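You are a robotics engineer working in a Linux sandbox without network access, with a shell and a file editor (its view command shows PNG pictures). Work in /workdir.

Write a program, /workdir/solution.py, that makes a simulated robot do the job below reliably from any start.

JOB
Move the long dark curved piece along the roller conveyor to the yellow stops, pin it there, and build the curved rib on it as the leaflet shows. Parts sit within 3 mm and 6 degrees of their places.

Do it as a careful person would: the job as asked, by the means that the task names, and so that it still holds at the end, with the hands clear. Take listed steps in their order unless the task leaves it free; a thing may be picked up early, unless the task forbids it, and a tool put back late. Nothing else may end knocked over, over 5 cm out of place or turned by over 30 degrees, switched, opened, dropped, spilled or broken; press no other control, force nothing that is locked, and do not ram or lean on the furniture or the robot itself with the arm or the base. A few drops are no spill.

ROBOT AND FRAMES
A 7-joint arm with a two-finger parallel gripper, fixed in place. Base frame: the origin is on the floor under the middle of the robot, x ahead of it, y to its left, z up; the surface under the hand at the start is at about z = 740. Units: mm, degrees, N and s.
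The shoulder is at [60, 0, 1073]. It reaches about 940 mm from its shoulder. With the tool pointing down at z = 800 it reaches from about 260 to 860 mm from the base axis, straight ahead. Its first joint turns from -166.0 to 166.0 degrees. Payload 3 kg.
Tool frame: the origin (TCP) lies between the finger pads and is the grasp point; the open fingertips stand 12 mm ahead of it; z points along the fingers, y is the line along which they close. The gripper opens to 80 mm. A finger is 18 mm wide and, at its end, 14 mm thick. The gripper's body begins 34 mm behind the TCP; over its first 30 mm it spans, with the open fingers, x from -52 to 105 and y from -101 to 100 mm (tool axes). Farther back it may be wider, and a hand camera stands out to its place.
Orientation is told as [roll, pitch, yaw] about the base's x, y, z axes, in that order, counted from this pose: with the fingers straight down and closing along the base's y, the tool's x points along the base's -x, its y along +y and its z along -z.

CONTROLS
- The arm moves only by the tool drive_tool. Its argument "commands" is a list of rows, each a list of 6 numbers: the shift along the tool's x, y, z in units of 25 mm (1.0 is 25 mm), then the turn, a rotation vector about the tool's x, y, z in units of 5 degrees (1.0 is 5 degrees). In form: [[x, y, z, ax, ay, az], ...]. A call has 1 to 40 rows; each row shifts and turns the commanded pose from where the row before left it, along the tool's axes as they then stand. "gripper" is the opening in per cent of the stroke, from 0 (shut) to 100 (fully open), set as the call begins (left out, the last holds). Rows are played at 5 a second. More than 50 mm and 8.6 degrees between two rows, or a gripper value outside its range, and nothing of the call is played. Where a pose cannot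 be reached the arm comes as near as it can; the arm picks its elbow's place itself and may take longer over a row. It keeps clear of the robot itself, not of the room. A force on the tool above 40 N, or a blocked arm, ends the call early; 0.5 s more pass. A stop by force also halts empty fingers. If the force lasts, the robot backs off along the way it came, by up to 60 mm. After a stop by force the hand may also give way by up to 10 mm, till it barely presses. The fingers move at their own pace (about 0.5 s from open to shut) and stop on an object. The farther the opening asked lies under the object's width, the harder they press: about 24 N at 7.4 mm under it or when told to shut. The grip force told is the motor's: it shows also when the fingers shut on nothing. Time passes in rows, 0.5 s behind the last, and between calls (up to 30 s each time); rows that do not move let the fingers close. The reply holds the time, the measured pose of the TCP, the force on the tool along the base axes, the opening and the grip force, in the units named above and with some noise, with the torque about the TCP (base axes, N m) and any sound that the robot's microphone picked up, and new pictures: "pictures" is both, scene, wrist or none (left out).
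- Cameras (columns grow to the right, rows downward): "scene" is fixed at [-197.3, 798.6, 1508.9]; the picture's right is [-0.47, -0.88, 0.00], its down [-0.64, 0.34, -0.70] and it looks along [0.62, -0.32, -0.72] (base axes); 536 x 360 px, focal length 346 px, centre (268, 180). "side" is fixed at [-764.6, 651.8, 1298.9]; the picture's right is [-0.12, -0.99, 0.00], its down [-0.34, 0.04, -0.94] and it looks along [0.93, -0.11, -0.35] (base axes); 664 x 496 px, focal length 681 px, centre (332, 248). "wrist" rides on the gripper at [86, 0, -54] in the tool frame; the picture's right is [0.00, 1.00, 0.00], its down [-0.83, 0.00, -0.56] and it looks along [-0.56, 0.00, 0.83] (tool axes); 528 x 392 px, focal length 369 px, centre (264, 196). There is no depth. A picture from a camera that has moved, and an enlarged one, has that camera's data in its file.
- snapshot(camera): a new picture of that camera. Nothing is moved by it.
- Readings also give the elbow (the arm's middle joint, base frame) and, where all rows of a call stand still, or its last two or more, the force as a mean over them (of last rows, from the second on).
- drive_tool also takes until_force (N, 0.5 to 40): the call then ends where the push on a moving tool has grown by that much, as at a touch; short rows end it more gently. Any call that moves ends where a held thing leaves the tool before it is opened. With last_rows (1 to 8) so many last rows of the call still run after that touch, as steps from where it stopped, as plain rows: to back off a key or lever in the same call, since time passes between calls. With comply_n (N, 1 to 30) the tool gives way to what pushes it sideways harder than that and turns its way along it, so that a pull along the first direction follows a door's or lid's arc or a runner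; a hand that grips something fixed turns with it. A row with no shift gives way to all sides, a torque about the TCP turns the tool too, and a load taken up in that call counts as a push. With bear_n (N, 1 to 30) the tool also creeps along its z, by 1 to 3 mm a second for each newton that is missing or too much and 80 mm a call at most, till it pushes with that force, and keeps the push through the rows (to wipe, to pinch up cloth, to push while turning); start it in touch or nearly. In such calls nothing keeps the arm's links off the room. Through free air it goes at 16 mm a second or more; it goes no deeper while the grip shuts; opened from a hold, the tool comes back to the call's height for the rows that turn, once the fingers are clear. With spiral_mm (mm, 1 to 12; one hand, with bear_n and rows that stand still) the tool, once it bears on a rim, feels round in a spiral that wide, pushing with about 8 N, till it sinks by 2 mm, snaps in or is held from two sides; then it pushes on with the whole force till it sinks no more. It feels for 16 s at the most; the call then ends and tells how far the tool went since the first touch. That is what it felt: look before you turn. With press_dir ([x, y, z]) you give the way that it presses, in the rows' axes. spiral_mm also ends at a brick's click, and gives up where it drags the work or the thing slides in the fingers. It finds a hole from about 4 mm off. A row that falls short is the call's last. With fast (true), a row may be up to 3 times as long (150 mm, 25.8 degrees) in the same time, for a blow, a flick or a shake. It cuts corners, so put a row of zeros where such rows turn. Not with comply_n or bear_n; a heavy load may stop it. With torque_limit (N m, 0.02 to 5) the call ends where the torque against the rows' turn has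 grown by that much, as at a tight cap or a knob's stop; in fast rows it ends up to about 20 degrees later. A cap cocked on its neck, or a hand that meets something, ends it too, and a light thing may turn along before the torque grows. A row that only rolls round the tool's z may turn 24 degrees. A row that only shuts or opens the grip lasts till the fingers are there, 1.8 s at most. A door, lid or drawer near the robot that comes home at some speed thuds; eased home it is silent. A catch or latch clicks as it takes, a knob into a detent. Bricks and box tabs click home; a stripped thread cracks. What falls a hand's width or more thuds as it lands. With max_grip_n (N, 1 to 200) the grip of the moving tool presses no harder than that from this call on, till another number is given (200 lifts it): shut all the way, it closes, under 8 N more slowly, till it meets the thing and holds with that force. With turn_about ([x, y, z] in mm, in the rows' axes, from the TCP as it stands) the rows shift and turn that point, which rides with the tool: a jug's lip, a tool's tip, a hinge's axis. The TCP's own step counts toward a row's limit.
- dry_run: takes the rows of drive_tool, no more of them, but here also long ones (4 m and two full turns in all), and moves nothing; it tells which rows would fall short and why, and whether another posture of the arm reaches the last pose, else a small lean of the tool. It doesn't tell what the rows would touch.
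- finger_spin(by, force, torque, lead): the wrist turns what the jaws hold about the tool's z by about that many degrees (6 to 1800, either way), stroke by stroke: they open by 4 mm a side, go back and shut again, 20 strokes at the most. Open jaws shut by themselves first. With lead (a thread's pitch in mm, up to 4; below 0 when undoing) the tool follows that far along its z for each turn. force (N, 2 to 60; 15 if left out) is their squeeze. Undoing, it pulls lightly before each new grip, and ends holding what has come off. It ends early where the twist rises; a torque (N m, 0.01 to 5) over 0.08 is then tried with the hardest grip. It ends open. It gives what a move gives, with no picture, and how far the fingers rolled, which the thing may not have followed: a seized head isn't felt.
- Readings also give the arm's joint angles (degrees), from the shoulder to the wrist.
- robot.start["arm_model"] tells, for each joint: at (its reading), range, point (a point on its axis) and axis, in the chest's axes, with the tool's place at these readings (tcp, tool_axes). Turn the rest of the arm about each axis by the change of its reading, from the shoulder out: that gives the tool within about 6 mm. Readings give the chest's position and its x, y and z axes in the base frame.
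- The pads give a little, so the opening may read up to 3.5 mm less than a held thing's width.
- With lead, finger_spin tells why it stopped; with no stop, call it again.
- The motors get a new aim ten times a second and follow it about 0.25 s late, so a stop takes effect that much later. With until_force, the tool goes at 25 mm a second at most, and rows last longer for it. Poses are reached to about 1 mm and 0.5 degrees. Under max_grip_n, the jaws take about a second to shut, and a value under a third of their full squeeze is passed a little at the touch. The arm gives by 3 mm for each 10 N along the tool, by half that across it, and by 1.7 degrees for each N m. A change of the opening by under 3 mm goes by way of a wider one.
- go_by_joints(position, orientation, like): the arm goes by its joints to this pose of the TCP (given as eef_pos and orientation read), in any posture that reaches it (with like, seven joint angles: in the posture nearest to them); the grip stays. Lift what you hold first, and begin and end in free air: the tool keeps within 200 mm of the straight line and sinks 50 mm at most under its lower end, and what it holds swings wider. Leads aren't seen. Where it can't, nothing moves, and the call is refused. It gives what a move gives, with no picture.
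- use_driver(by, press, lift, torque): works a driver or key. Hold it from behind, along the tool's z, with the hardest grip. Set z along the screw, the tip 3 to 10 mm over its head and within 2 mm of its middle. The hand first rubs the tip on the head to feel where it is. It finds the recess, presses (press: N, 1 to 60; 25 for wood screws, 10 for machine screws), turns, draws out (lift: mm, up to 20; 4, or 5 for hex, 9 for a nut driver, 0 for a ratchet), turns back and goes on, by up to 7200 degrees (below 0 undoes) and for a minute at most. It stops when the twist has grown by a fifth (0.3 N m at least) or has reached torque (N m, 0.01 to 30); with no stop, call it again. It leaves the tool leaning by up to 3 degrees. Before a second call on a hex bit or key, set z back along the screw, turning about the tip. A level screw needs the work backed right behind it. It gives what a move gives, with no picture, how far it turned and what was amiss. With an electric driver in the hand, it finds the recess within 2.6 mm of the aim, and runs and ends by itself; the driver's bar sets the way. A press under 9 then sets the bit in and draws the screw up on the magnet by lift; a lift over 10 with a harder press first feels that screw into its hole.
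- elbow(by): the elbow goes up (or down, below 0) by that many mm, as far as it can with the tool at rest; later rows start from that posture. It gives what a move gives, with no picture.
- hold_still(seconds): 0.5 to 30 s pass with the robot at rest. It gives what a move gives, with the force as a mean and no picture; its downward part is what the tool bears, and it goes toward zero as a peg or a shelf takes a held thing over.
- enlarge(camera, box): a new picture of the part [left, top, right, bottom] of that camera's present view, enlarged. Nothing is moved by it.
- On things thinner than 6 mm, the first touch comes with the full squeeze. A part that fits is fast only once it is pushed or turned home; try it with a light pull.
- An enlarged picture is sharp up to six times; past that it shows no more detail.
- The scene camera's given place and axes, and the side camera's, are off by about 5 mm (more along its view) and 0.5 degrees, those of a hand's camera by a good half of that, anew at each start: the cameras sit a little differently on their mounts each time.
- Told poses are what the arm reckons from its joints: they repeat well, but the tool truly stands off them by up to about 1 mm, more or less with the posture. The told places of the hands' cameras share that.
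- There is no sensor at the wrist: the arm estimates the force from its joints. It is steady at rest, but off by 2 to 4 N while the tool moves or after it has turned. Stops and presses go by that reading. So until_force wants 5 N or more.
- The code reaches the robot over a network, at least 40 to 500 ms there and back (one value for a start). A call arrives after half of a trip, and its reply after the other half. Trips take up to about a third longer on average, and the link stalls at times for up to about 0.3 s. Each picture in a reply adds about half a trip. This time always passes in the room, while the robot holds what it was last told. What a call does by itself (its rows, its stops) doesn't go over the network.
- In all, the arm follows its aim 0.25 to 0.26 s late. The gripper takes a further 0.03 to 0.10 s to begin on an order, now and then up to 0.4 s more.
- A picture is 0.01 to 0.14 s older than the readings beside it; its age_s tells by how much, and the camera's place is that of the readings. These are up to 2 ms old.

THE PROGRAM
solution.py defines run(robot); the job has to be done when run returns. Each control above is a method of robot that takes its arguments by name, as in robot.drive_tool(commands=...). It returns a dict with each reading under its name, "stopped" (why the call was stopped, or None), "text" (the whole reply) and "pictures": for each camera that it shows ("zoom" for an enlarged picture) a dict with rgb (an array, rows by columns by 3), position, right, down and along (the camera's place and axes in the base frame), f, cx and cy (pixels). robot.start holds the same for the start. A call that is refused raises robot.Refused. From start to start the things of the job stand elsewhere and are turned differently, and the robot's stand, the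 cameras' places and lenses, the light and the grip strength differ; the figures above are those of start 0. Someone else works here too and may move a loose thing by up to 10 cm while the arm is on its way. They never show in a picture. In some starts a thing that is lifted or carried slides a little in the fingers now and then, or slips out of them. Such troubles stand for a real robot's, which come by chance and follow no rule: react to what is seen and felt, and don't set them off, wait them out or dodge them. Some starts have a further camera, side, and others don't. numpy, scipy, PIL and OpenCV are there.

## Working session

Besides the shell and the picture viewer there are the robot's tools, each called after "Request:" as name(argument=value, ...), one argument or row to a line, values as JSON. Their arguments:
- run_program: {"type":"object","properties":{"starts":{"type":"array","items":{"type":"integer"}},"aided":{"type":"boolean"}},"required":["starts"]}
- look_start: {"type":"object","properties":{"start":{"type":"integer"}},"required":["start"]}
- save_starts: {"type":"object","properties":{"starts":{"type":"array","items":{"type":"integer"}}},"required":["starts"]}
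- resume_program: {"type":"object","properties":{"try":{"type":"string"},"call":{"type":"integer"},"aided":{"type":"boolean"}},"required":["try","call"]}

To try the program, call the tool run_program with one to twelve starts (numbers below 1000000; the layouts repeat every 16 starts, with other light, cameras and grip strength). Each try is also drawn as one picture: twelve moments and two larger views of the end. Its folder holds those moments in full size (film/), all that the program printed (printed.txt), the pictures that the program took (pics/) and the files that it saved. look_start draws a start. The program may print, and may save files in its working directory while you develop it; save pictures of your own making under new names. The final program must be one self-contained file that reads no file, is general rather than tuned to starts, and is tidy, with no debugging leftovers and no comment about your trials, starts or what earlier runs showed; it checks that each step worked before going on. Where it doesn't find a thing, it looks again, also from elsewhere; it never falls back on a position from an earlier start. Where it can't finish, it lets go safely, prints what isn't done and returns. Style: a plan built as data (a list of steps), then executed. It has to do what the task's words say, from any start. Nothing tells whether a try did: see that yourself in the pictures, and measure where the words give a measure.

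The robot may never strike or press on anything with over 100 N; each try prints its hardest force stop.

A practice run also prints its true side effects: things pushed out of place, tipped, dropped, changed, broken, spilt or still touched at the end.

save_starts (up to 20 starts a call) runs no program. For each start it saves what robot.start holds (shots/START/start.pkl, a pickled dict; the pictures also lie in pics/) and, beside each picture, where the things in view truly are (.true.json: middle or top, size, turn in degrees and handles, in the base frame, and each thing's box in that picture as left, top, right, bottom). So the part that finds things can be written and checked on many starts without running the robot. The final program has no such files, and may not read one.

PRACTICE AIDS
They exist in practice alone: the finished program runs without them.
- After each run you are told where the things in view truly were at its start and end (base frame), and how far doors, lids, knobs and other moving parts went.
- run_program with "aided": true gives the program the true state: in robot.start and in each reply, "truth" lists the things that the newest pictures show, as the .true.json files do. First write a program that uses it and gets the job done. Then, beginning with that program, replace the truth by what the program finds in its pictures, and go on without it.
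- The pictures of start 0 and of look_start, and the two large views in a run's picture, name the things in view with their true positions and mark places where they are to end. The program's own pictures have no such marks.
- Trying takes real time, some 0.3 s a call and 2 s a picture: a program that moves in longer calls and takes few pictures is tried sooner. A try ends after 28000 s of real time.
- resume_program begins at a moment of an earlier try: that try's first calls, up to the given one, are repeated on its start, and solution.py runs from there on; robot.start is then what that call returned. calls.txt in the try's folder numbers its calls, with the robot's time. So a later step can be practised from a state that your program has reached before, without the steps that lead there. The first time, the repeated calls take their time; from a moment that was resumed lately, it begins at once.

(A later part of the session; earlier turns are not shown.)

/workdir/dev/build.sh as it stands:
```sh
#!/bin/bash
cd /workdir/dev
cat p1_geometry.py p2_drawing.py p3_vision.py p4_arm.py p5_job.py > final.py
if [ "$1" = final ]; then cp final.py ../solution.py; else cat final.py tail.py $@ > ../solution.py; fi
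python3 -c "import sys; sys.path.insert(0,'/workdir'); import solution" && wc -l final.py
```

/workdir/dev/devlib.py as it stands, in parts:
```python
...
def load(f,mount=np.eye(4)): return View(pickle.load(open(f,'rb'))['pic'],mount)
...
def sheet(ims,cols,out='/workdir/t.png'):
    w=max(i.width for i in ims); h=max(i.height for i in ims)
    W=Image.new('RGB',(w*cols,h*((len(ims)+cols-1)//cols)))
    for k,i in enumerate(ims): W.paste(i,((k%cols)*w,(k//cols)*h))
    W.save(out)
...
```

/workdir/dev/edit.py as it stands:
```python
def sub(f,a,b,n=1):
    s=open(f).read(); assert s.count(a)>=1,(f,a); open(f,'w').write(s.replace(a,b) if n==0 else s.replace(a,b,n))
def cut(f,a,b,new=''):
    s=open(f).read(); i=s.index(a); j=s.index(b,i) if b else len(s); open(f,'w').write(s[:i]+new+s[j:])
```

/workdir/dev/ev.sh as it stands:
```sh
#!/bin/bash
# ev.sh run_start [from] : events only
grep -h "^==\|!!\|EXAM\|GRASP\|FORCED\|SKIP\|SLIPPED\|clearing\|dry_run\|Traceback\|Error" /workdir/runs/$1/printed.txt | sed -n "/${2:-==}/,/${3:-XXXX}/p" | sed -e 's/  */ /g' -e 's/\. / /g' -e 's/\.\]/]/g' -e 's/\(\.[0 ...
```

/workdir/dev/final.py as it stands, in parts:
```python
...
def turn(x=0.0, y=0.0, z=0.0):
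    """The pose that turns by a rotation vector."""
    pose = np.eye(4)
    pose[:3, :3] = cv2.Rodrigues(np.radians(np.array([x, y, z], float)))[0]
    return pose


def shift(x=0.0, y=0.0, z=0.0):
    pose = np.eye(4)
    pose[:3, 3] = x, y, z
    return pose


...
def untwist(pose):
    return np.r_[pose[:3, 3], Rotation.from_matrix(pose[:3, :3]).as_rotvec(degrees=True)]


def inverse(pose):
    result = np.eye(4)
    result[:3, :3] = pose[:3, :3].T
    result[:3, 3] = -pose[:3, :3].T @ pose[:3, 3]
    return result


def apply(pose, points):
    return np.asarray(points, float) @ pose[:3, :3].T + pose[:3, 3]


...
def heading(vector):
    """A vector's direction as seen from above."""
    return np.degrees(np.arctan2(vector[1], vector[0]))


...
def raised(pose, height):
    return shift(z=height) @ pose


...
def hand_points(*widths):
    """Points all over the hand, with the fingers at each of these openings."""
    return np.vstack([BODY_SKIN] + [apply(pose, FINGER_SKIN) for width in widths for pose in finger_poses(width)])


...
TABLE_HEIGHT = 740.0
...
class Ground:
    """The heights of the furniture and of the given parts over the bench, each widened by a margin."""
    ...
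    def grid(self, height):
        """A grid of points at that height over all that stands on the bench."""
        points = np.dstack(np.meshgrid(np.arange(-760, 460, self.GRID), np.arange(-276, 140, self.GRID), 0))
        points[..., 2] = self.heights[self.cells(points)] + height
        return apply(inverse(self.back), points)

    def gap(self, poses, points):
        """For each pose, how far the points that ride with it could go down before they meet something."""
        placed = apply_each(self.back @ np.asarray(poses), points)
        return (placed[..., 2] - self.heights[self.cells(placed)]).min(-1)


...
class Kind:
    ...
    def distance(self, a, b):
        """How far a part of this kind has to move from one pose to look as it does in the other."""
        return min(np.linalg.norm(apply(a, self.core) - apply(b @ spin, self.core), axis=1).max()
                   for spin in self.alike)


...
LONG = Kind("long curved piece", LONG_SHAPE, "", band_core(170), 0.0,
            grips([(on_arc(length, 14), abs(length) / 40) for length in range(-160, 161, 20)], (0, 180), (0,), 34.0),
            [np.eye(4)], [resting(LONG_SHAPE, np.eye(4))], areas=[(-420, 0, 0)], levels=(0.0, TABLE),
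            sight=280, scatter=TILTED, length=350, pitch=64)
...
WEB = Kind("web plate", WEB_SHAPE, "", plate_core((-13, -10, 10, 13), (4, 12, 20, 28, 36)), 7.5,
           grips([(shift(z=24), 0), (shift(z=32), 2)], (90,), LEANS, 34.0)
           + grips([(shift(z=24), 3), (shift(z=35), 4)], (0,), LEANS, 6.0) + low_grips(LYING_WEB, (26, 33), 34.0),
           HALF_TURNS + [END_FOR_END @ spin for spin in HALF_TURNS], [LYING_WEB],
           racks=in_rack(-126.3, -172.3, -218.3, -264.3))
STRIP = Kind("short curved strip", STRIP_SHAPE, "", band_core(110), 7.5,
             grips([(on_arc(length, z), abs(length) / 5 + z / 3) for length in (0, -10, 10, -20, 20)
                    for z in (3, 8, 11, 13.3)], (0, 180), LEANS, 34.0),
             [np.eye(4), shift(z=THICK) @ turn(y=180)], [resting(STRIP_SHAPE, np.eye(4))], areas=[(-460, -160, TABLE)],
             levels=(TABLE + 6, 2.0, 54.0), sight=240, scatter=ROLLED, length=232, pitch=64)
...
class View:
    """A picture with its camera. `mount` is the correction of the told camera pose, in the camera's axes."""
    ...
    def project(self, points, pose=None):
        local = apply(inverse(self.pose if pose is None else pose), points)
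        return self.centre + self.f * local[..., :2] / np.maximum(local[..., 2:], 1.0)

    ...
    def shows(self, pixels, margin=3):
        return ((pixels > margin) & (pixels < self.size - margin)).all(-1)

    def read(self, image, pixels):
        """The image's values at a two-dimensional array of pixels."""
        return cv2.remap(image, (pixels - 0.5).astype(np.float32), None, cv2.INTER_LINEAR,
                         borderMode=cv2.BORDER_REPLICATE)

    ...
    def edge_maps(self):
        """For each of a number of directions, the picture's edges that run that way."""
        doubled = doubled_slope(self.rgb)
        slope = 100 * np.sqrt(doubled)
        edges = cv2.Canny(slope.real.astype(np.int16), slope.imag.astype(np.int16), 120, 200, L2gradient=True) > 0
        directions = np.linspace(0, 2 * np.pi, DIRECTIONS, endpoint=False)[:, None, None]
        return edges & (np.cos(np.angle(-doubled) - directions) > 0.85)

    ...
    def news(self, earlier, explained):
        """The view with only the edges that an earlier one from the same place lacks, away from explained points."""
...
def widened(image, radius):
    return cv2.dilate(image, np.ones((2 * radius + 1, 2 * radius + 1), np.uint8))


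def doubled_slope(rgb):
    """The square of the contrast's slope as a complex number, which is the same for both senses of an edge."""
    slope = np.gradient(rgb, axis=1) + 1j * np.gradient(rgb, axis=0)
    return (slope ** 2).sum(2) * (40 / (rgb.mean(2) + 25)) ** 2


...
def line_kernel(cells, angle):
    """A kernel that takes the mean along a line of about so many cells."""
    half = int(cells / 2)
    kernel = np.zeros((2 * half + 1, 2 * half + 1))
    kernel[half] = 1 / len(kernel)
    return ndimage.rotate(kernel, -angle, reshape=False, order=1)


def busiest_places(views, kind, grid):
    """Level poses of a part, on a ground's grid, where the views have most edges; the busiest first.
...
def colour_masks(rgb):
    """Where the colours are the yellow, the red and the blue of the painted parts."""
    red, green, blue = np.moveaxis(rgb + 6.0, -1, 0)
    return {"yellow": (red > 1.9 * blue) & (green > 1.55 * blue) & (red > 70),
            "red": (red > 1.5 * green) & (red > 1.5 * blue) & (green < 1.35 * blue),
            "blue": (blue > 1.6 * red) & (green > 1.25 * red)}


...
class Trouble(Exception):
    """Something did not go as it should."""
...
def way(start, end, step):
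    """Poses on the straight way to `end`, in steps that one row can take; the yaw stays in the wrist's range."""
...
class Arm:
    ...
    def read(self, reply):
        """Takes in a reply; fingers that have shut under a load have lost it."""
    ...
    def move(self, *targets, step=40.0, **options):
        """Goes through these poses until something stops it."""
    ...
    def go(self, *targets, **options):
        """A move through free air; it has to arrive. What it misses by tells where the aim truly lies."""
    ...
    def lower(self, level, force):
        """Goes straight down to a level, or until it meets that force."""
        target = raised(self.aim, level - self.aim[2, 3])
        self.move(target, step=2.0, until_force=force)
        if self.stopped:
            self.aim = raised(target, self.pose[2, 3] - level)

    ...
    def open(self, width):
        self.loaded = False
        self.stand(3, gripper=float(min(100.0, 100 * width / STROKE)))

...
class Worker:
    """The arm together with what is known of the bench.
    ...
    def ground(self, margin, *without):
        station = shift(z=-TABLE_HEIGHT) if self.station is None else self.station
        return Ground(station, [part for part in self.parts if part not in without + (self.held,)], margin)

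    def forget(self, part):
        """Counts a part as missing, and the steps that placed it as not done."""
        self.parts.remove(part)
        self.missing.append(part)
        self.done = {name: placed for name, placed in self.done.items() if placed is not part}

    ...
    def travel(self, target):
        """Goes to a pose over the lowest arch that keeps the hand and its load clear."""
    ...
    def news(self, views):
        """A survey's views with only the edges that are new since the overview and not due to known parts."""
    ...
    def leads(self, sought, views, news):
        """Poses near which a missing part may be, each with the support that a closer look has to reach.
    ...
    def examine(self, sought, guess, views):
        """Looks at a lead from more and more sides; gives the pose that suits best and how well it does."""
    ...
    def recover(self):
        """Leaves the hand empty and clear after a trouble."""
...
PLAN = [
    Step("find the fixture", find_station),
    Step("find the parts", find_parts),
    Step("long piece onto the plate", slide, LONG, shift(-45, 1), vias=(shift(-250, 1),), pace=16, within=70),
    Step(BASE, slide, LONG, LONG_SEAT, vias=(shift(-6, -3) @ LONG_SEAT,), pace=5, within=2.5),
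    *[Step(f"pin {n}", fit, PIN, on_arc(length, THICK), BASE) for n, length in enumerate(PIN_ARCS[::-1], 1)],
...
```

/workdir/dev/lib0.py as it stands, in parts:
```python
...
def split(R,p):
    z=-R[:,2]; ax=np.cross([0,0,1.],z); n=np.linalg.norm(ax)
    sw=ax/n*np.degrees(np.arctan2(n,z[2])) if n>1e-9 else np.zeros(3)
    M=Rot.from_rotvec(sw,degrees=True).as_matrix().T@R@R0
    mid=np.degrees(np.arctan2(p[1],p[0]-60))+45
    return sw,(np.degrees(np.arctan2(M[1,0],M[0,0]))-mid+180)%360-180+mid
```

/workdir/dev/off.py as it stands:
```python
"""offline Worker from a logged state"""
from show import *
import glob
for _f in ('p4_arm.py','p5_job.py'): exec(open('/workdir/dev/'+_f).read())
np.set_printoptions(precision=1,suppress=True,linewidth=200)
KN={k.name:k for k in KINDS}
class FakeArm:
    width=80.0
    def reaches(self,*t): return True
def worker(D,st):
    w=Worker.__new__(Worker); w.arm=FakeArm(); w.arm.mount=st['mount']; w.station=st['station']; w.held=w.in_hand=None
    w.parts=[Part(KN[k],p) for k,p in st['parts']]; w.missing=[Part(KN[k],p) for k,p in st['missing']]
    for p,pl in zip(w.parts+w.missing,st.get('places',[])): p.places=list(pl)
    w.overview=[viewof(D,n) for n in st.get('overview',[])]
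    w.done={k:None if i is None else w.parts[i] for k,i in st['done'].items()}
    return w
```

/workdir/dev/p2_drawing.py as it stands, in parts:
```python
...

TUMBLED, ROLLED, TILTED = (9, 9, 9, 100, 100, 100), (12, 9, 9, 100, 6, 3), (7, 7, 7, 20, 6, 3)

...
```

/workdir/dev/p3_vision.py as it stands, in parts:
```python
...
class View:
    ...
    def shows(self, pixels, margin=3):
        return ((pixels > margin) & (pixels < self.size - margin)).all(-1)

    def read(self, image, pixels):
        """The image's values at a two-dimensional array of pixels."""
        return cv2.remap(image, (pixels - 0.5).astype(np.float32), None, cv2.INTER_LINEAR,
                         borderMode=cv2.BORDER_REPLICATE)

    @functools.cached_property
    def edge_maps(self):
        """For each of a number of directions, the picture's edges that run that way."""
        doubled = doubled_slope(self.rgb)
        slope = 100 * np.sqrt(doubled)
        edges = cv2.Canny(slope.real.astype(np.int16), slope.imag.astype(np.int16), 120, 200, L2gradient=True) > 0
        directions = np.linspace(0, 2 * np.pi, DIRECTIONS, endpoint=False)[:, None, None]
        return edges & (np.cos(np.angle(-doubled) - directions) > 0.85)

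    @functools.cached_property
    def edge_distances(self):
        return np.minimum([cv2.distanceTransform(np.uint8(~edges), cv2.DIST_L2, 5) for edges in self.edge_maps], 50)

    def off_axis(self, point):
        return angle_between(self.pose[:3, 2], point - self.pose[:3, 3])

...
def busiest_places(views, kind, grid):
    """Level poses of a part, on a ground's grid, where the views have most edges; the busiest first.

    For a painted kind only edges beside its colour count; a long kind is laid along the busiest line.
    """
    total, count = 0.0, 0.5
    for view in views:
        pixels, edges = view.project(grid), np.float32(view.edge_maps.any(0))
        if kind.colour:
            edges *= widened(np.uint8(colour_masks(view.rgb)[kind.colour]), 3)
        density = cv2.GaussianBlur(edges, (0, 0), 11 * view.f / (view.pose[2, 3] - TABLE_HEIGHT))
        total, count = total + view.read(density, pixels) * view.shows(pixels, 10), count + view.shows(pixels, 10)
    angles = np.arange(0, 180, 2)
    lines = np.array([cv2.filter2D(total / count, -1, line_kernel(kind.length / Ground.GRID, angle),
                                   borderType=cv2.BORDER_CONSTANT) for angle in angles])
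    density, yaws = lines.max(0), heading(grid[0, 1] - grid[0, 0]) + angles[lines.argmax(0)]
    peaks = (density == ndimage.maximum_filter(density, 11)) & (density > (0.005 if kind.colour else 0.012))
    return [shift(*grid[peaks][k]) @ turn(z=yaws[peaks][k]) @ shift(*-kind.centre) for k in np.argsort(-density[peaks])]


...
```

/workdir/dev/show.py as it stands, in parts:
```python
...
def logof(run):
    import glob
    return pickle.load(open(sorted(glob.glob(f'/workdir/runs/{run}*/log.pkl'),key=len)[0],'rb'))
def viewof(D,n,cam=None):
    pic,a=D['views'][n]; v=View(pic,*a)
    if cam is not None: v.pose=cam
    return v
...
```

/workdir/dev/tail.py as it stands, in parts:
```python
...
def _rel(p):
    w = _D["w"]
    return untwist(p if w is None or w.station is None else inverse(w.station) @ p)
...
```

Request:
resume_program(
  try="032_start16",
  call=200,
  aided=true,
)

```text
start 16: the program ran to its end; ended at 1139 s after 359 calls; force stops 0; side effects: none; picture: runs/044_start16/film.png
truly, at the start (base frame, mm): long dark curved piece middle [327.0, 730.0, 792.0], turned -45.0 degrees; short curved strip middle [153.0, 597.0, 744.0], turned -50.0 degrees; web plate middle [333.0, 501.0, 771.0], turned 45.0 degrees; web plate middle [366.0, 469.0, 771.0], turned 45.0 degrees; web plate middle [398.0, 436.0, 771.0], turned 45.0 degrees; web plate middle [431.0, 404.0, 771.0], turned 45.0 degrees; fixing lug middle [491.0, 344.0, 764.0], turned 45.0 degrees; lifting eye middle [523.0, 311.0, 773.0], turned 45.0 degrees; fixing lug middle [556.0, 278.0, 764.0], turned 45.0 degrees; locating pin middle [623.0, 265.0, 764.0], turned -60.0 degrees; locating pin middle [556.0, 178.0, 764.0], turned -176.0 degrees
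truly, at the end (base frame, mm): long dark curved piece middle [640.0, 434.0, 792.0], turned -45.0 degrees; short curved strip middle [647.0, 440.0, 840.0], turned 135.0 degrees; web plate middle [712.0, 371.0, 816.0], turned 33.0 degrees; web plate middle [674.0, 422.0, 816.0], turned 41.0 degrees; web plate middle [628.0, 468.0, 816.0], turned 49.0 degrees; web plate middle [577.0, 506.0, 816.0], turned 57.0 degrees; fixing lug middle [491.0, 344.0, 764.0], turned 45.0 degrees; lifting eye middle [523.0, 311.0, 773.0], turned 45.0 degrees; fixing lug middle [556.0, 278.0, 764.0], turned 45.0 degrees; locating pin middle [741.0, 319.0, 800.0], turned -71.0 degrees; locating pin middle [524.0, 536.0, 800.0], turned -157.0 degrees; conveyor roller middle [484.0, 590.0, 776.0], turned to 1479.1 degrees (shut 0.0, open 360.0); curved rib leaflet middle [760.0, 703.0, 873.0], turned -49.0 degrees; conveyor roller middle [456.0, 619.0, 776.0], turned to 1202.1 degrees (shut 0.0, open 360.0); conveyor roller middle [428.0, 647.0, 776.0], turned to 1158.9 degrees (shut 0.0, open 360.0); conveyor roller middle [400.0, 675.0, 776.0], turned to 998.6 degrees (shut 0.0, open 360.0)
truly, parts that move: conveyor roller turns from 0 (shut) to 360 (open) degrees: 0 at the start, 0 to 1482.3 on the way, 1479.1 at the end; conveyor roller turns from 0 (shut) to 360 (open) degrees: 0 at the start, -0.8 to 1230.1 on the way, 1202.1 at the end; conveyor roller turns from 0 (shut) to 360 (open) degrees: 0 at the start, -0.2 to 1158.9 on the way, 1158.9 at the end; conveyor roller turns from 0 (shut) to 360 (open) degrees: 0 at the start, 0 to 1482.3 on the way, 1479.1 at the end; conveyor roller turns from 0 (shut) to 360 (open) degrees: -0 at the start, -0.7 to 998.6 on the way, 998.6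 at the end; conveyor roller turns from 0 (shut) to 360 (open) degrees: -0 at the start, -1.2 to 852.7 on the way, 852.7 at the end; conveyor roller turns from 0 (shut) to 360 (open) degrees: -0 at the start, -0 to 288.4 on the way, 288.4 at the end; conveyor roller turns from 0 (shut) to 360 (open) degrees: -0 at the start, -0 to 448.8 on the way, 448.8 at the end
.88 -0.21 -0.12 -0.21] moved [ 0.44 -0.18  0.17 -0.23  0.06  0.01]
.                                                                                                                                                                                                                                                                                                                                                                                                                                                                                                                                                                                                                                                                                                                                                                                                                                                                                                                                                                                                                                                                                                                                                                                                                                                                                                                                                                                                                                                                                                                                                                                                                                                                                                                                                                                                                                                                                                                                                                                                                                            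                                                                                                                                                                                                                                                                                                                                                .
SLIPS ['short strip', 'short strip', 'short strip', 'short strip', 'short strip'] TROUBLES [] LEFT [] cpu 120 calls 263 views 100
```

```bash
cd /workdir/dev; ./ev.sh 044_start16
```

```text
== short strip (call 200, cpu 1)
 GRASP short curved strip at [-458.3 -212.0 -48 -0 -0 -5.1] grip [ 0 0 13.3 0 -0 180 ] w 34.0 cost 4.4 play 14.0 feel False
 FORCED DROP [-134 -37 48 39 -1 -2]
 c10 t430 [-135.0 -45.1 58.7] SLIPPED 
!! trouble: the part has slipped out of the hand
== short strip (call 214, cpu 1)
 EXAM#0 short curved strip guess [28 9 56] -> [ 10 -0 41 6 117 133] tilt 83 sup 0.3 views 3 true err 156.5 tilt 14
 EXAM#1 short curved strip guess [-28 15 56] -> [-10 24 4 -0 5 4] tilt 5 sup 0.4 views 3 true err 140.2 tilt 14
 EXAM#2 short curved strip guess [-93 7 56] -> [-140 -18 23 -76 2 16] tilt 76 sup 0.3 views 3 true err 37.7 tilt 14
 EXAM#3 short curved strip guess [-124 -33 8] -> [-135 -37 4 14 0 -3] tilt 14 sup 0.8 views 3 true err 0.9 tilt 14
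 GRASP short curved strip at [-134.6 -37.2 4.1 14.1 0.2 -3.1] grip [10 -0.1 13.3 -0 -0 -1.2] w 34.0 cost 6.4 play 14.0 feel False
 FORCED DROP [-39 22 89 32 -1 -4]
 c58 t565 [-30.5 13.6 100.8] SLIPPED 
!! trouble: the part has slipped out of the hand
== short strip (call 279, cpu 28)
 EXAM#4 short curved strip guess [-70 -30 8] -> [-51 -33 83 -36 12 35] tilt 37 sup 0.3 views 3 true err 87.9 tilt 0
 EXAM#5 short curved strip guess [ 19 -21 8] -> [ 25 -10 36 -71 11 9] tilt 72 sup 0.3 views 3 true err 91.1 tilt 0
 EXAM#6 short curved strip guess [28 9 56] -> [ 34 4 18 -1 -138 107] tilt 104 sup 0.3 views 3 true err 93.1 tilt 0
 EXAM#7 short curved strip guess [-28 15 56] -> [52 23 2 2 5 -4] tilt 6 sup 0.4 views 3 true err 115.7 tilt 0
 EXAM#8 short curved strip guess [-42 -49 1] -> [-42 -48 -0 1 0 13] tilt 1 sup 0.7 views 3 true err 1.2 tilt 0
 GRASP short curved strip at [-42.1 -48.4 0 -0 -0 12.8] grip [ 0 0 13.3 -9.4 0 179.7] w 34.0 cost 5.0 play 14.0 feel False
 FORCED DROP [-133 7 80 -8 0 -3]
 c112 t726 [-132.4 8.6 93.7] SLIPPED 
!! trouble: the part has slipped out of the hand
== short strip (call 350, cpu 63)
 EXAM#9 short curved strip guess [-140 -41 8] -> [-141 -37 4 14 1 -11] tilt 14 sup 0.8 views 3 true err 0.8 tilt 14
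 GRASP short curved strip at [-140.6 -36.6 4.2 13.8 1.0 -10.5] grip [ 10 -0.1 13.3 0 -0 178.7] w 34.0 cost 6.4 play 14.0 feel False
 FORCED DROP [-370 -52 33 4 -0 -6]
 c143 t802 [-360.5 -54.1 46.9] SLIPPED 
!! trouble: the part has slipped out of the hand
== short strip (call 386, cpu 72)
 EXAM#10 short curved strip guess [-372 -113 -40] -> [-377 -106 -32 167 -4 -2] tilt 167 sup 0.9 views 3 true err 0.9 tilt 167
 GRASP short curved strip at [-376.8 -105.9 -31.6 167.4 -3.6 -1.8] grip [ -0.0 0.4 1.5 -3.9 -176.9 -25.6] w 35.7 cost 6.9 play 7.0 feel True
 EXAM#11 short curved strip guess [-176 -205 -40] -> [-178 -230 -40 179 14 0] tilt 180 sup 0.8 views 3 true err 0.7 tilt 180
 GRASP short curved strip at [-177.7 -229.5 -48 0 -0 -171.1] grip [ 0 0 13.3 0 -0 0 ] w 34.0 cost 4.4 play 14.0 feel False
 FORCED DROP [-14 -38 78 36 1 4]
 c203 t972 [-13.3 -45.7 90.2] SLIPPED 
!! trouble: the part has slipped out of the hand
== short strip (call 474, cpu 94)
 EXAM#12 short curved strip guess [ -28 -105 -40] -> [-13 -85 -45 6 -0 -2] tilt 6 sup 0.8 views 3 true err 0.4 tilt 175
 GRASP-PUSH short curved strip 0
 EXAM#13 short curved strip guess [ 179 -107 -40] -> [ 195 -84 -37 -12 -179 -7] tilt 176 sup 0.8 views 3 true err 0.5 tilt 176
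 GRASP short curved strip at [ 195.5 -84.3 -36.5 -11.6 -179.2 -6.8] grip [-19.9 -0.4 -5.3 -4 179.9 0 ] w 34.0 cost 8.4 play 7.0 feel False
```

```bash
cd /workdir/dev; cat > a21.py <<'E'
from off import *
D=logof(sys.argv[1]); ims=[]
for k in map(int,sys.argv[2:]):
    S=D['surveys'][k]; w=worker(D,S['state'])
    if not w.overview: w.overview=[viewof(D,n) for n in range(2,8)]
    views=[viewof(D,n) for n in S['views']]; news=w.news(views)
    print([untwist(inverse(w.station)@p).round() for p in busiest_places(news,STRIP,w.ground(0).grid(12))])
    for v in (news[2],news[3],news[5]):
        a=(255*(v.rgb/255).clip(0,1)**.8).astype(np.uint8); a[v.edge_maps.any(0)]=(255,0,255); ims.append(Image.fromarray(a))
sheet(ims,3)
E
python3 a21.py 044_start16 0 1
```

```text
[array([ 28.,   9.,  56.,  -0.,   0., 174.]), array([-28.,  15.,  56.,  -0.,  -0.,   6.]), array([-93.,   7.,  56.,  -0.,  -0.,  14.]), array([-124.,  -33.,    8.,   -0.,   -0.,   -0.])]
[array([-70., -30.,   8.,  -0.,  -0.,  36.]), array([ 19., -21.,   8.,  -0.,  -0.,  14.]), array([ 28.,   9.,  56.,  -0.,   0., 174.]), array([-28.,  15.,  56.,  -0.,  -0.,   6.])]
```

View /workdir/t.png

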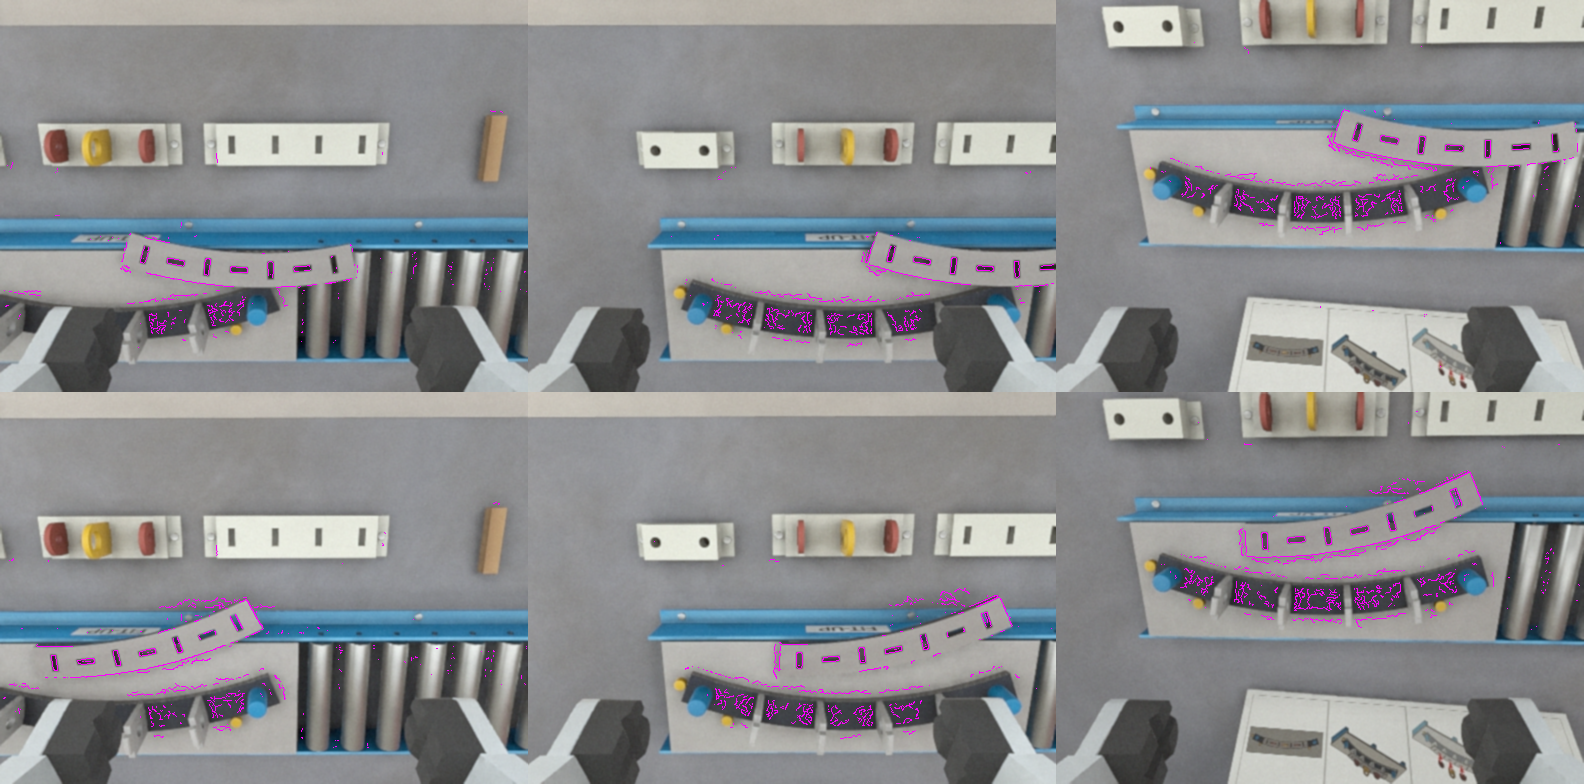

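```bash
cd /workdir/dev; cat > a22.py <<'E'
"""collect (survey, kind, true place) cases from logs"""
from off import *
cases=[]
for f in sorted(glob.glob('/workdir/runs/*/log.pkl')):
    try: D=pickle.load(open(f,'rb'))
    except Exception as e: continue
    if 'surveys' not in D or 'exams' not in D: continue
    for S in D['surveys']:
        st=S['state']
        if not st.get('overview') or 'places' not in st or S['views']==st['overview']: continue
        ex=[e for e in D['exams'] if e['far']==S['views'] and e['out'][1]>0.68 and e['kind']!=LONG.name]
        if not ex: continue
        e=ex[-1]
        # skip parts found at a known place
        if any(KN[e['kind']].distance(e['out'][0],p)<3 for pl in e['state']['places'] for p in pl): continue
        cases.append(dict(run=f.split('/')[-2],kind=e['kind'],pose=e['out'][0],state=dict(e['state'],overview=[]),
            ov=[D['views'][n] for n in st['overview']],views=[D['views'][n] for n in S['views']],near=[D['views'][n] for n in e['views']]))
print(len(cases),collections.Counter(c['kind'] for c in cases))
pickle.dump(cases,open('/tmp/cases.pkl','wb'))
E
time python3 a22.py; ls -la /tmp/cases.pkl
```

```text
109 Counter({'short curved strip': 50, 'fixing lug': 21, 'web plate': 17, 'locating pin': 14, 'lifting eye': 7})
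-rw-r--r-- 1 agent agent 613441509 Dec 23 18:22 /tmp/cases.pkl
real	0m15.308s
user	0m2.339s
sys	0m3.464s
```

```bash
cd /workdir/dev; cat > a23.py <<'E'
from off import *
cases=pickle.load(open('/tmp/cases.pkl','rb'))
def bp(views,kind,grid,weight,thr):
    total, count = 0.0, 0.5
    for view in views:
        pixels, edges = view.project(grid), np.float32(view.edge_maps.any(0))*weight(view.con)
        if kind.colour: edges *= view.cm
        density = cv2.GaussianBlur(edges, (0, 0), 11 * view.f / (view.pose[2, 3] - TABLE_HEIGHT))
        total, count = total + view.read(density, pixels) * view.shows(pixels, 10), count + view.shows(pixels, 10)
    angles = np.arange(0, 180, 2) if kind.length else np.zeros(1)
    lines = np.array([cv2.filter2D(total / count, -1, line_kernel(kind.length / Ground.GRID, angle), borderType=cv2.BORDER_CONSTANT) for angle in angles])
    density, yaws = lines.max(0), heading(grid[0, 1] - grid[0, 0]) + angles[lines.argmax(0)]
    peaks = (density == ndimage.maximum_filter(density, 11)) & (density > thr)
    return [(shift(*grid[peaks][k]) @ turn(z=yaws[peaks][k]) @ shift(*-kind.centre),density[peaks][k]) for k in np.argsort(-density[peaks])]
W={'flat':lambda c:1,'lin6':lambda c:np.clip(c/6,0,1),'r2_5':lambda c:np.clip((c-2)/3,0,1),'r15_4':lambda c:np.clip((c-1.5)/2.5,0,1),'t3':lambda c:c>3}
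out=[]
for c in cases:
    w=worker(None,c['state']); w.overview=[View(p,*a) for p,a in c['ov']]; kind=KN[c['kind']]
    news=w.news([View(p,*a) for p,a in c['views']]); grid=w.ground(0).grid(12)
    for v in news:
        v.con=np.sqrt(np.abs(doubled_slope(v.rgb))).astype(np.float32)
        if kind.colour: v.cm=widened(np.uint8(colour_masks(v.rgb)[kind.colour]), 3)
    mid=apply(c['pose'],kind.centre); row=[]
    for name,wt in W.items():
        L=bp(news,kind,grid,wt,0.001); r=None
        for k,(p,d) in enumerate(L[:8]):
            e=apply(p,kind.centre)-mid; dy=abs((heading(p[:3,0])-heading(c['pose'][:3,0])+90)%180-90) if kind.length else 0
            if np.linalg.norm(e[:2])<(30 if kind.length else 22) and dy<7: r=(k,round(float(d),3),int(np.linalg.norm(e[:2])),int(dy)); break
        row.append(r)
    out.append((c['run'],c['kind'],row))
    if any(r is None or r[0] for r in row): print(c['run'],c['kind'][-5:],untwist(inverse(w.station)@c['pose'])[:3].round(),row,flush=True)
for k,name in enumerate(W):
    for grp in (['short curved strip'],['web plate'],['fixing lug','locating pin','lifting eye']):
        R=[o[2][k] for o in out if o[1] in grp]
        print(name,grp[0],len(R),'first',sum(r is not None and r[0]==0 for r in R),'top4',sum(r is not None and r[0]<4 for r in R),'mind',min(r[1] for r in R if r),'err',np.percentile([r[2] for r in R if r],[50,90]),np.percentile([r[3] for r in R if r],[50,90]))
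E
time python3 a23.py
```

```text
026_start9 plate [ 20. -93. -43.] [None, (0, 0.085, 10, 0), (0, 0.08, 7, 0), (0, 0.086, 10, 0), (0, 0.083, 10, 0)]
028_start9 plate [-216.  -95.  -22.] [(0, 0.076, 21, 0), (0, 0.047, 13, 0), (1, 0.038, 5, 0), (1, 0.043, 13, 0), (1, 0.038, 5, 0)]
028_start9 plate [ 121. -207.  -45.] [None, (0, 0.077, 2, 0), (0, 0.072, 1, 0), (0, 0.078, 2, 0), (0, 0.073, 1, 0)]
029_start7 strip [-444. -210.  -48.] [None, None, None, None, None]
029_start7 strip [-174. -107.  -42.] [None, None, None, None, None]
029_start7 strip [-176. -110.  -42.] [None, None, None, None, None]
030_start7 strip [-232. -101.  -49.] [None, (0, 0.071, 8, 1), (0, 0.068, 8, 1), (0, 0.071, 8, 1), (0, 0.069, 8, 1)]
030_start7 strip [-181. -103.  -48.] [(2, 0.079, 8, 4), (0, 0.069, 6, 4), (0, 0.066, 3, 4), (0, 0.069, 3, 4), (0, 0.067, 3, 4)]
030_start7 strip [-246. -112.  -48.] [(2, 0.081, 14, 2), (0, 0.065, 9, 2), (0, 0.06, 6, 2), (0, 0.063, 9, 2), (0, 0.061, 10, 4)]
030_start7 strip [-206.  -99.  -47.] [None, None, None, None, None]
030_start7 strip [-277. -122.  -42.] [None, None, None, None, None]
030_start7 strip [-290. -114.  -45.] [None, None, (0, 0.073, 8, 6), None, (0, 0.074, 8, 6)]
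030_start7 strip [-290. -114.  -46.] [None, None, (0, 0.073, 8, 6), None, (0, 0.074, 8, 6)]
030_start7 strip [ 197. -205.  -31.] [None, None, None, None, None]
030_start7 strip [ 36. -90.  -9.] [None, None, None, None, None]
031_start7 strip [ 26. -34.   0.] [None, (0, 0.062, 3, 1), (0, 0.058, 7, 1), (0, 0.061, 6, 1), (0, 0.059, 7, 1)]
031_start7 strip [ 60. -36.   0.] [None, (0, 0.062, 8, 3), (0, 0.058, 9, 3), (0, 0.062, 8, 3), (0, 0.059, 9, 3)]
031_start7 strip [ 24. -34.   0.] [None, None, None, None, None]
032_start21 plate [ -94. -106.  -44.] [(1, 0.087, 14, 0), (0, 0.076, 1, 0), (0, 0.074, 1, 0), (0, 0.076, 1, 0), (0, 0.075, 1, 0)]
032_start21 plate [ 121. -204.  -45.] [(1, 0.082, 8, 0), (0, 0.072, 0, 0), (0, 0.068, 0, 0), (0, 0.072, 0, 0), (0, 0.069, 0, 0)]
032_start28 strip [-460. -192.  -36.] [(2, 0.025, 29, 0), (2, 0.012, 28, 4), None, None, None]
032_start28 strip [-324.   -0.    1.] [(3, 0.025, 29, 0), (3, 0.023, 29, 0), (0, 0.022, 25, 0), (0, 0.023, 29, 0), (0, 0.023, 29, 0)]
034_start12 strip [-461. -186.  -35.] [None, None, None, None, None]
044_start16 strip [-135.  -37.    4.] [(3, 0.052, 11, 3), (0, 0.043, 10, 0), (0, 0.041, 6, 2), (0, 0.043, 10, 0), (0, 0.042, 6, 2)]
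044_start16 strip [-42. -48.  -0.] [None, (0, 0.046, 10, 0), (0, 0.043, 6, 2), (0, 0.045, 10, 0), (0, 0.044, 10, 0)]
044_start16 strip [-141.  -37.    4.] [None, None, (0, 0.043, 13, 0), None, (0, 0.043, 13, 0)]
flat short curved strip 50 first 29 top4 34 mind 0.025 err [16. 22.] [2. 4.]
flat web plate 17 first 13 top4 15 mind 0.051 err [14.  19.6] [0. 0.]
flat fixing lug 42 first 42 top4 42 mind 0.039 err [ 8.  16.9] [0. 0.]
lin6 short curved strip 50 first 36 top4 38 mind 0.012 err [11.5 18. ] [2.  4.3]
lin6 web plate 17 first 17 top4 17 mind 0.031 err [ 5.  13.4] [0. 0.]
lin6 fixing lug 42 first 42 top4 42 mind 0.038 err [ 7.  16.9] [0. 0.]
r2_5 short curved strip 50 first 40 top4 40 mind 0.022 err [ 8.  14.1] [2. 5.]
r2_5 web plate 17 first 16 top4 17 mind 0.024 err [ 2.  11.6] [0. 0.]
r2_5 fixing lug 42 first 42 top4 42 mind 0.038 err [ 7.  16.9] [0. 0.]
r15_4 short curved strip 50 first 37 top4 37 mind 0.023 err [11.  17.4] [2.  4.4]
r15_4 web plate 17 first 16 top4 17 mind 0.028 err [ 5.  14.4] [0. 0.]
r15_4 fixing lug 42 first 42 top4 42 mind 0.039 err [ 7.  16.9] [0. 0.]
t3 short curved strip 50 first 40 top4 40 mind 0.023 err [ 9. 15.] [2. 5.]
t3 web plate 17 first 16 top4 17 mind 0.024 err [ 5.  14.4] [0. 0.]
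t3 fixing lug 42 first 42 top4 42 mind 0.038 err [ 7.  16.9] [0. 0.]
real	4m24.450s
user	5m4.566s
sys	0m5.864s
```

```bash
cd /workdir/dev; python3 - <<'E'
from edit import *
sub('p3_vision.py','''    @functools.cached_property
    def edge_maps(self):
        """For each of a number of directions, the picture's edges that run that way."""
        doubled = doubled_slope(self.rgb)
        slope = 100 * np.sqrt(doubled)
''','''    @functools.cached_property
    def edge_maps(self):
        """For each of a number of directions, the picture's edges that run that way."""
        doubled = doubled_slope(self.rgb)
        slope = 100 * np.sqrt(doubled)
''')
sub('p3_vision.py','''        pixels, edges = view.project(grid), np.float32(view.edge_maps.any(0))
''','''        pixels = view.project(grid)
        edges = np.float32(view.edge_maps.any(0) * np.minimum(np.abs(doubled_slope(view.rgb)) / 30, 1))
''')
sub('p3_vision.py','(density > (0.005 if kind.colour else 0.012))','(density > 0.005)')
sub('p3_vision.py','''    """Level poses of a part, on a ground's grid, where the views have most edges; the busiest first.''','''    """Level poses of a part, on a ground's grid, where the views have most strong edges; the busiest first.''')
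E
cat > a24.py <<'E'
from off import *
cases=pickle.load(open('/tmp/cases.pkl','rb')); ims=[]; n=collections.Counter()
for i,c in enumerate(cases):
    if c['kind'] not in (STRIP.name,WEB.name): continue
    w=worker(None,c['state']); w.overview=[View(p,*a) for p,a in c['ov']]; kind=KN[c['kind']]
    news=w.news([View(p,*a) for p,a in c['views']]); L=busiest_places(news,kind,w.ground(0).grid(12))
    mid=apply(c['pose'],kind.centre); rel=lambda p:untwist(inverse(w.station)@p).round()
    E=[(np.linalg.norm((apply(p,kind.centre)-mid)[:2]).round(),round(abs((heading(p[:3,0])-heading(c['pose'][:3,0])+90)%180-90)) if kind.length else 0) for p in L[:4]]
    ok=bool(E) and E[0][0]<25 and E[0][1]<7; n[kind.name,ok]+=1
    if not ok:
        print(i,c['run'],kind.name[-5:],rel(c['pose']),[(int(a),b) for a,b in E],flush=True)
        v=min(news,key=lambda v:v.off_axis(mid)); a=(255*(v.rgb/255).clip(0,1)**.8).astype(np.uint8); a[v.edge_maps.any(0)]=(255,0,255); im=Image.fromarray(a)
        if L: ImageDraw.Draw(im).line([tuple(q) for q in v.project(apply(L[0],[[-116,-5,4],[116,-5,4]]))],fill=(0,255,0))
        ImageDraw.Draw(im).text((4,4),str(i),fill=(255,0,0)); ims.append(im.resize((440,327)))
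print(n); sheet(ims,4)
E
time python3 a24.py
```

```text
39 029_start7 strip [-444. -210.  -48.   -0.   -0.   -1.] [(46, 1), (473, 1), (523, 3)]
42 029_start7 strip [-174. -107.  -42.  -10.    1.   14.] [(9, 10), (235, 18)]
43 029_start7 strip [-176. -110.  -42.  -12.    1.   12.] [(11, 12), (235, 16)]
55 030_start7 strip [-206.  -99.  -47.   -3.    0.   10.] [(8, 10), (260, 16)]
57 030_start7 strip [-277. -122.  -42.  -22.   -6.   27.] [(13, 8), (333, 32), (283, 28)]
58 030_start7 strip [-290. -114.  -45.    2.   -0.   27.] [(9, 7), (291, 27), (342, 31)]
60 030_start7 strip [ 197. -205.  -31.   12.    8.  -73.] [(48, 3), (311, 73), (274, 67)]
61 030_start7 strip [ 36. -90.  -9.   9.   2. -22.] [(65, 6)]
75 031_start7 strip [ 24. -34.   0.   1.   0.   8.] [(11, 8)]
81 032_start28 strip [-460. -192.  -36.   21.   -0.   -0.] [(483, 4), (530, 6), (35, 4)]
82 032_start28 strip [-324.   -0.    1.   -0.   -0.    0.] [(25, 0), (176, 14), (132, 6), (352, 4)]
95 034_start12 strip [-461. -186.  -35.   25.   -0.   -1.] [(163, 7), (165, 5), (154, 1)]
Counter({('short curved strip', True): 38, ('web plate', True): 17, ('short curved strip', np.False_): 12})
real	1m59.784s
user	2m29.005s
sys	0m2.624s
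```

View /workdir/t.png

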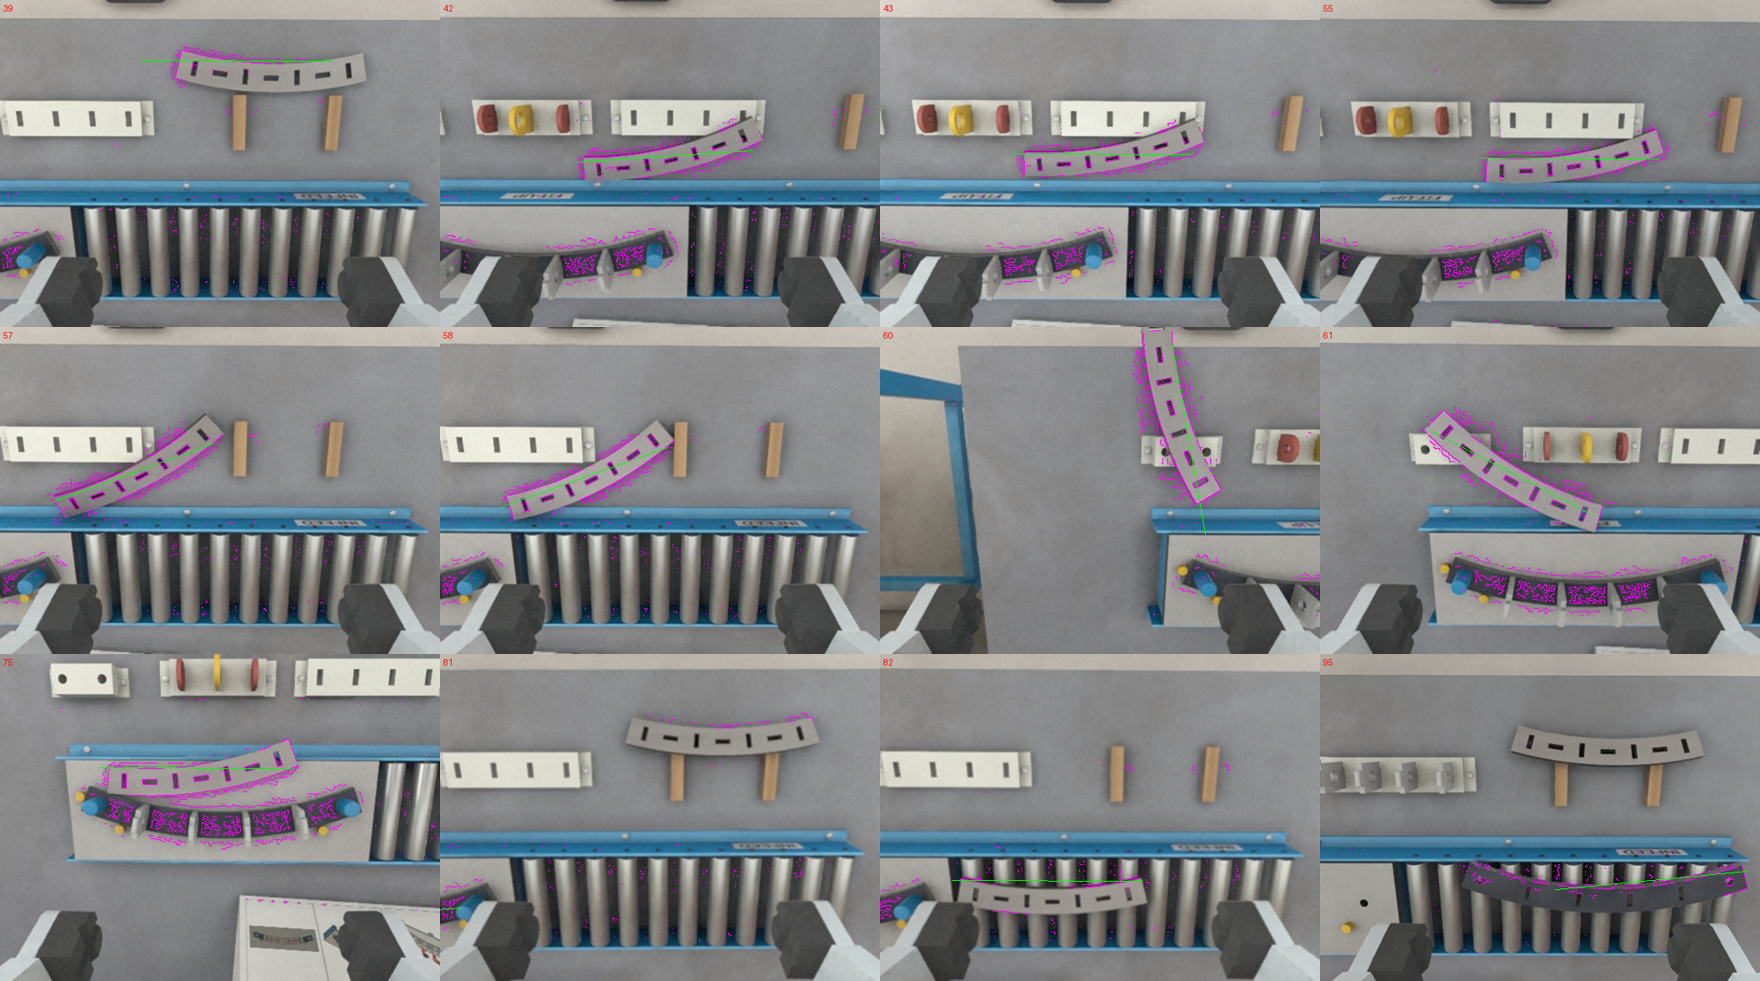

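```bash
cd /workdir/dev; sed -i 's/(12, 9, 9, 100, 6, 3)/(12, 9, 9, 100, 6, 5)/' p2_drawing.py; cat > a25.py <<'E'
from off import *
cases=pickle.load(open('/tmp/cases.pkl','rb')); n=collections.Counter()
for i,c in enumerate(cases):
    if c['kind']!=STRIP.name or i%2!=int(sys.argv[1]): continue
    w=worker(None,c['state']); w.overview=[View(p,*a) for p,a in c['ov']]; kind=STRIP
    S=[m for m in w.missing if m.kind is STRIP][0]
    views=[View(p,*a) for p,a in c['views']]; news=w.news(views); near=[View(p,*a) for p,a in c['near']]
    rel=lambda p:untwist(inverse(w.station)@p).round()
    res=[]; box={}
    def look_at(point,d,*ang):
        if d==340: return []
        return box['q'].pop(0)
    w.look_at=look_at
    for guess,least in w.leads(S,views,news):
        box['q']=[near[:1],near[1:3],near[3:5]]
        if np.linalg.norm(apply(guess,kind.centre)-apply(c['pose'],kind.centre))>90: res.append('far'); continue
        p,s=w.examine(S,guess,news); res.append((least,round(s,2),round(float(kind.distance(p,c['pose'])),1)))
        if s>least: break
    else: res.append('NONE')
    ok=res[-1]!='NONE' and res[-1][2]<3; n[ok,len(res)]+=1
    if not ok or len(res)>1: print(i,c['run'],rel(c['pose']),len(near),res,flush=True)
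print(n)
E
(OMP_NUM_THREADS=1 python3 a25.py 0 > /tmp/o0 &  OMP_NUM_THREADS=1 python3 a25.py 1 > /tmp/o1; wait); cat /tmp/o0 /tmp/o1
```

```text
60 030_start7 [ 197. -205.  -31.   12.    8.  -73.] 1 [(0.62, 0.68, 6.4)]
Counter({(True, 1): 23, (False, 1): 1})
39 029_start7 [-444. -210.  -48.   -0.   -0.   -1.] 1 [(0.62, 0.52, 23.8), 'far', 'far', (0.72, 0.94, 0.0)]
61 030_start7 [ 36. -90.  -9.   9.   2. -22.] 5 [(0.62, 0.93, 65.6)]
81 032_start28 [-460. -192.  -36.   21.   -0.   -0.] 3 ['far', 'far', (0.62, 0.79, 0.1)]
95 034_start12 [-461. -186.  -35.   25.   -0.   -1.] 1 ['far', 'far', 'far', (0.72, 0.88, 0.0)]
Counter({(True, 1): 22, (True, 4): 2, (False, 1): 1, (True, 3): 1})
```

```bash
cd /workdir/dev; cat > x_stand.py <<'E'

# development only: leave the strip, held by its thickness, leaning somewhere; stop when it is well gripped
import os as _os
_R = dict(rng=np.random.default_rng(int.from_bytes(_os.urandom(4), "little")), todo=list(_SPOTS))
_lay0 = Worker.lay_down
def _lay1(self, outlook):
    arm = self.arm
    if not (_R["todo"] and arm.width < 14):
        return _lay0(self, outlook)
    x, y, roll = _R["todo"].pop(0)
    ground, opts = self.ground(0), []
    for spin in STRIP.alike:
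        tool = self.station @ shift(x, y, 0) @ turn(x=roll) @ spin @ inverse(self.in_hand)
        pts = np.vstack([hand_points(30.0), apply(self.in_hand, STRIP.skin)])
        opts.append(raised(tool, 3 - ground.gap(tool, pts)))
    tool = min(opts, key=strain)
    arm.go(raised(arm.pose, 15), step=8)
    self.travel(raised(tool, 40)); arm.lower(tool[2, 3], 7.0)
    print("   FORCED DROP", _rel(arm.pose @ self.in_hand).round())
    self.forget(self.held); self.held.tried.clear(); self.held.pose = arm.pose @ self.in_hand; self.held = None
    arm.open(30.0); arm.move(arm.aim @ shift(z=-50), step=10); arm.move(raised(arm.aim, 30))
    raise Trouble("left leaning")
Worker.lay_down = _lay1
class _Done(Exception): pass
_pu0 = Worker.pick_up
def _pu1(self, *a):
    _pu0(self, *a); raise _Done
Worker.pick_up = _pu1
def _run(robot):
    worker, tries = Worker(robot), 0
    while left := [step for step in PLAN if step.name not in worker.done]:
        step = left[0]
        try:
            worker.done[step.name] = step.action(worker, step)
        except _Done:
            return print("== well gripped")
        except (Trouble, robot.Refused) as trouble:
            print(f"{step.name}: {trouble}")
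            tries = 0 if "leaning" in str(trouble) else tries + (3 if "nowhere" in str(trouble) else 1)
            if tries > 4: return print("SKIP", step.name)
            worker.recover()
E
echo '_SPOTS=[(0,-12,70),(-150,-76,70),(60,-72,75)]' > x_sp.py; ./build.sh x_res64.py x_sp.py x_stand.py
```

```text
1657 final.py
```

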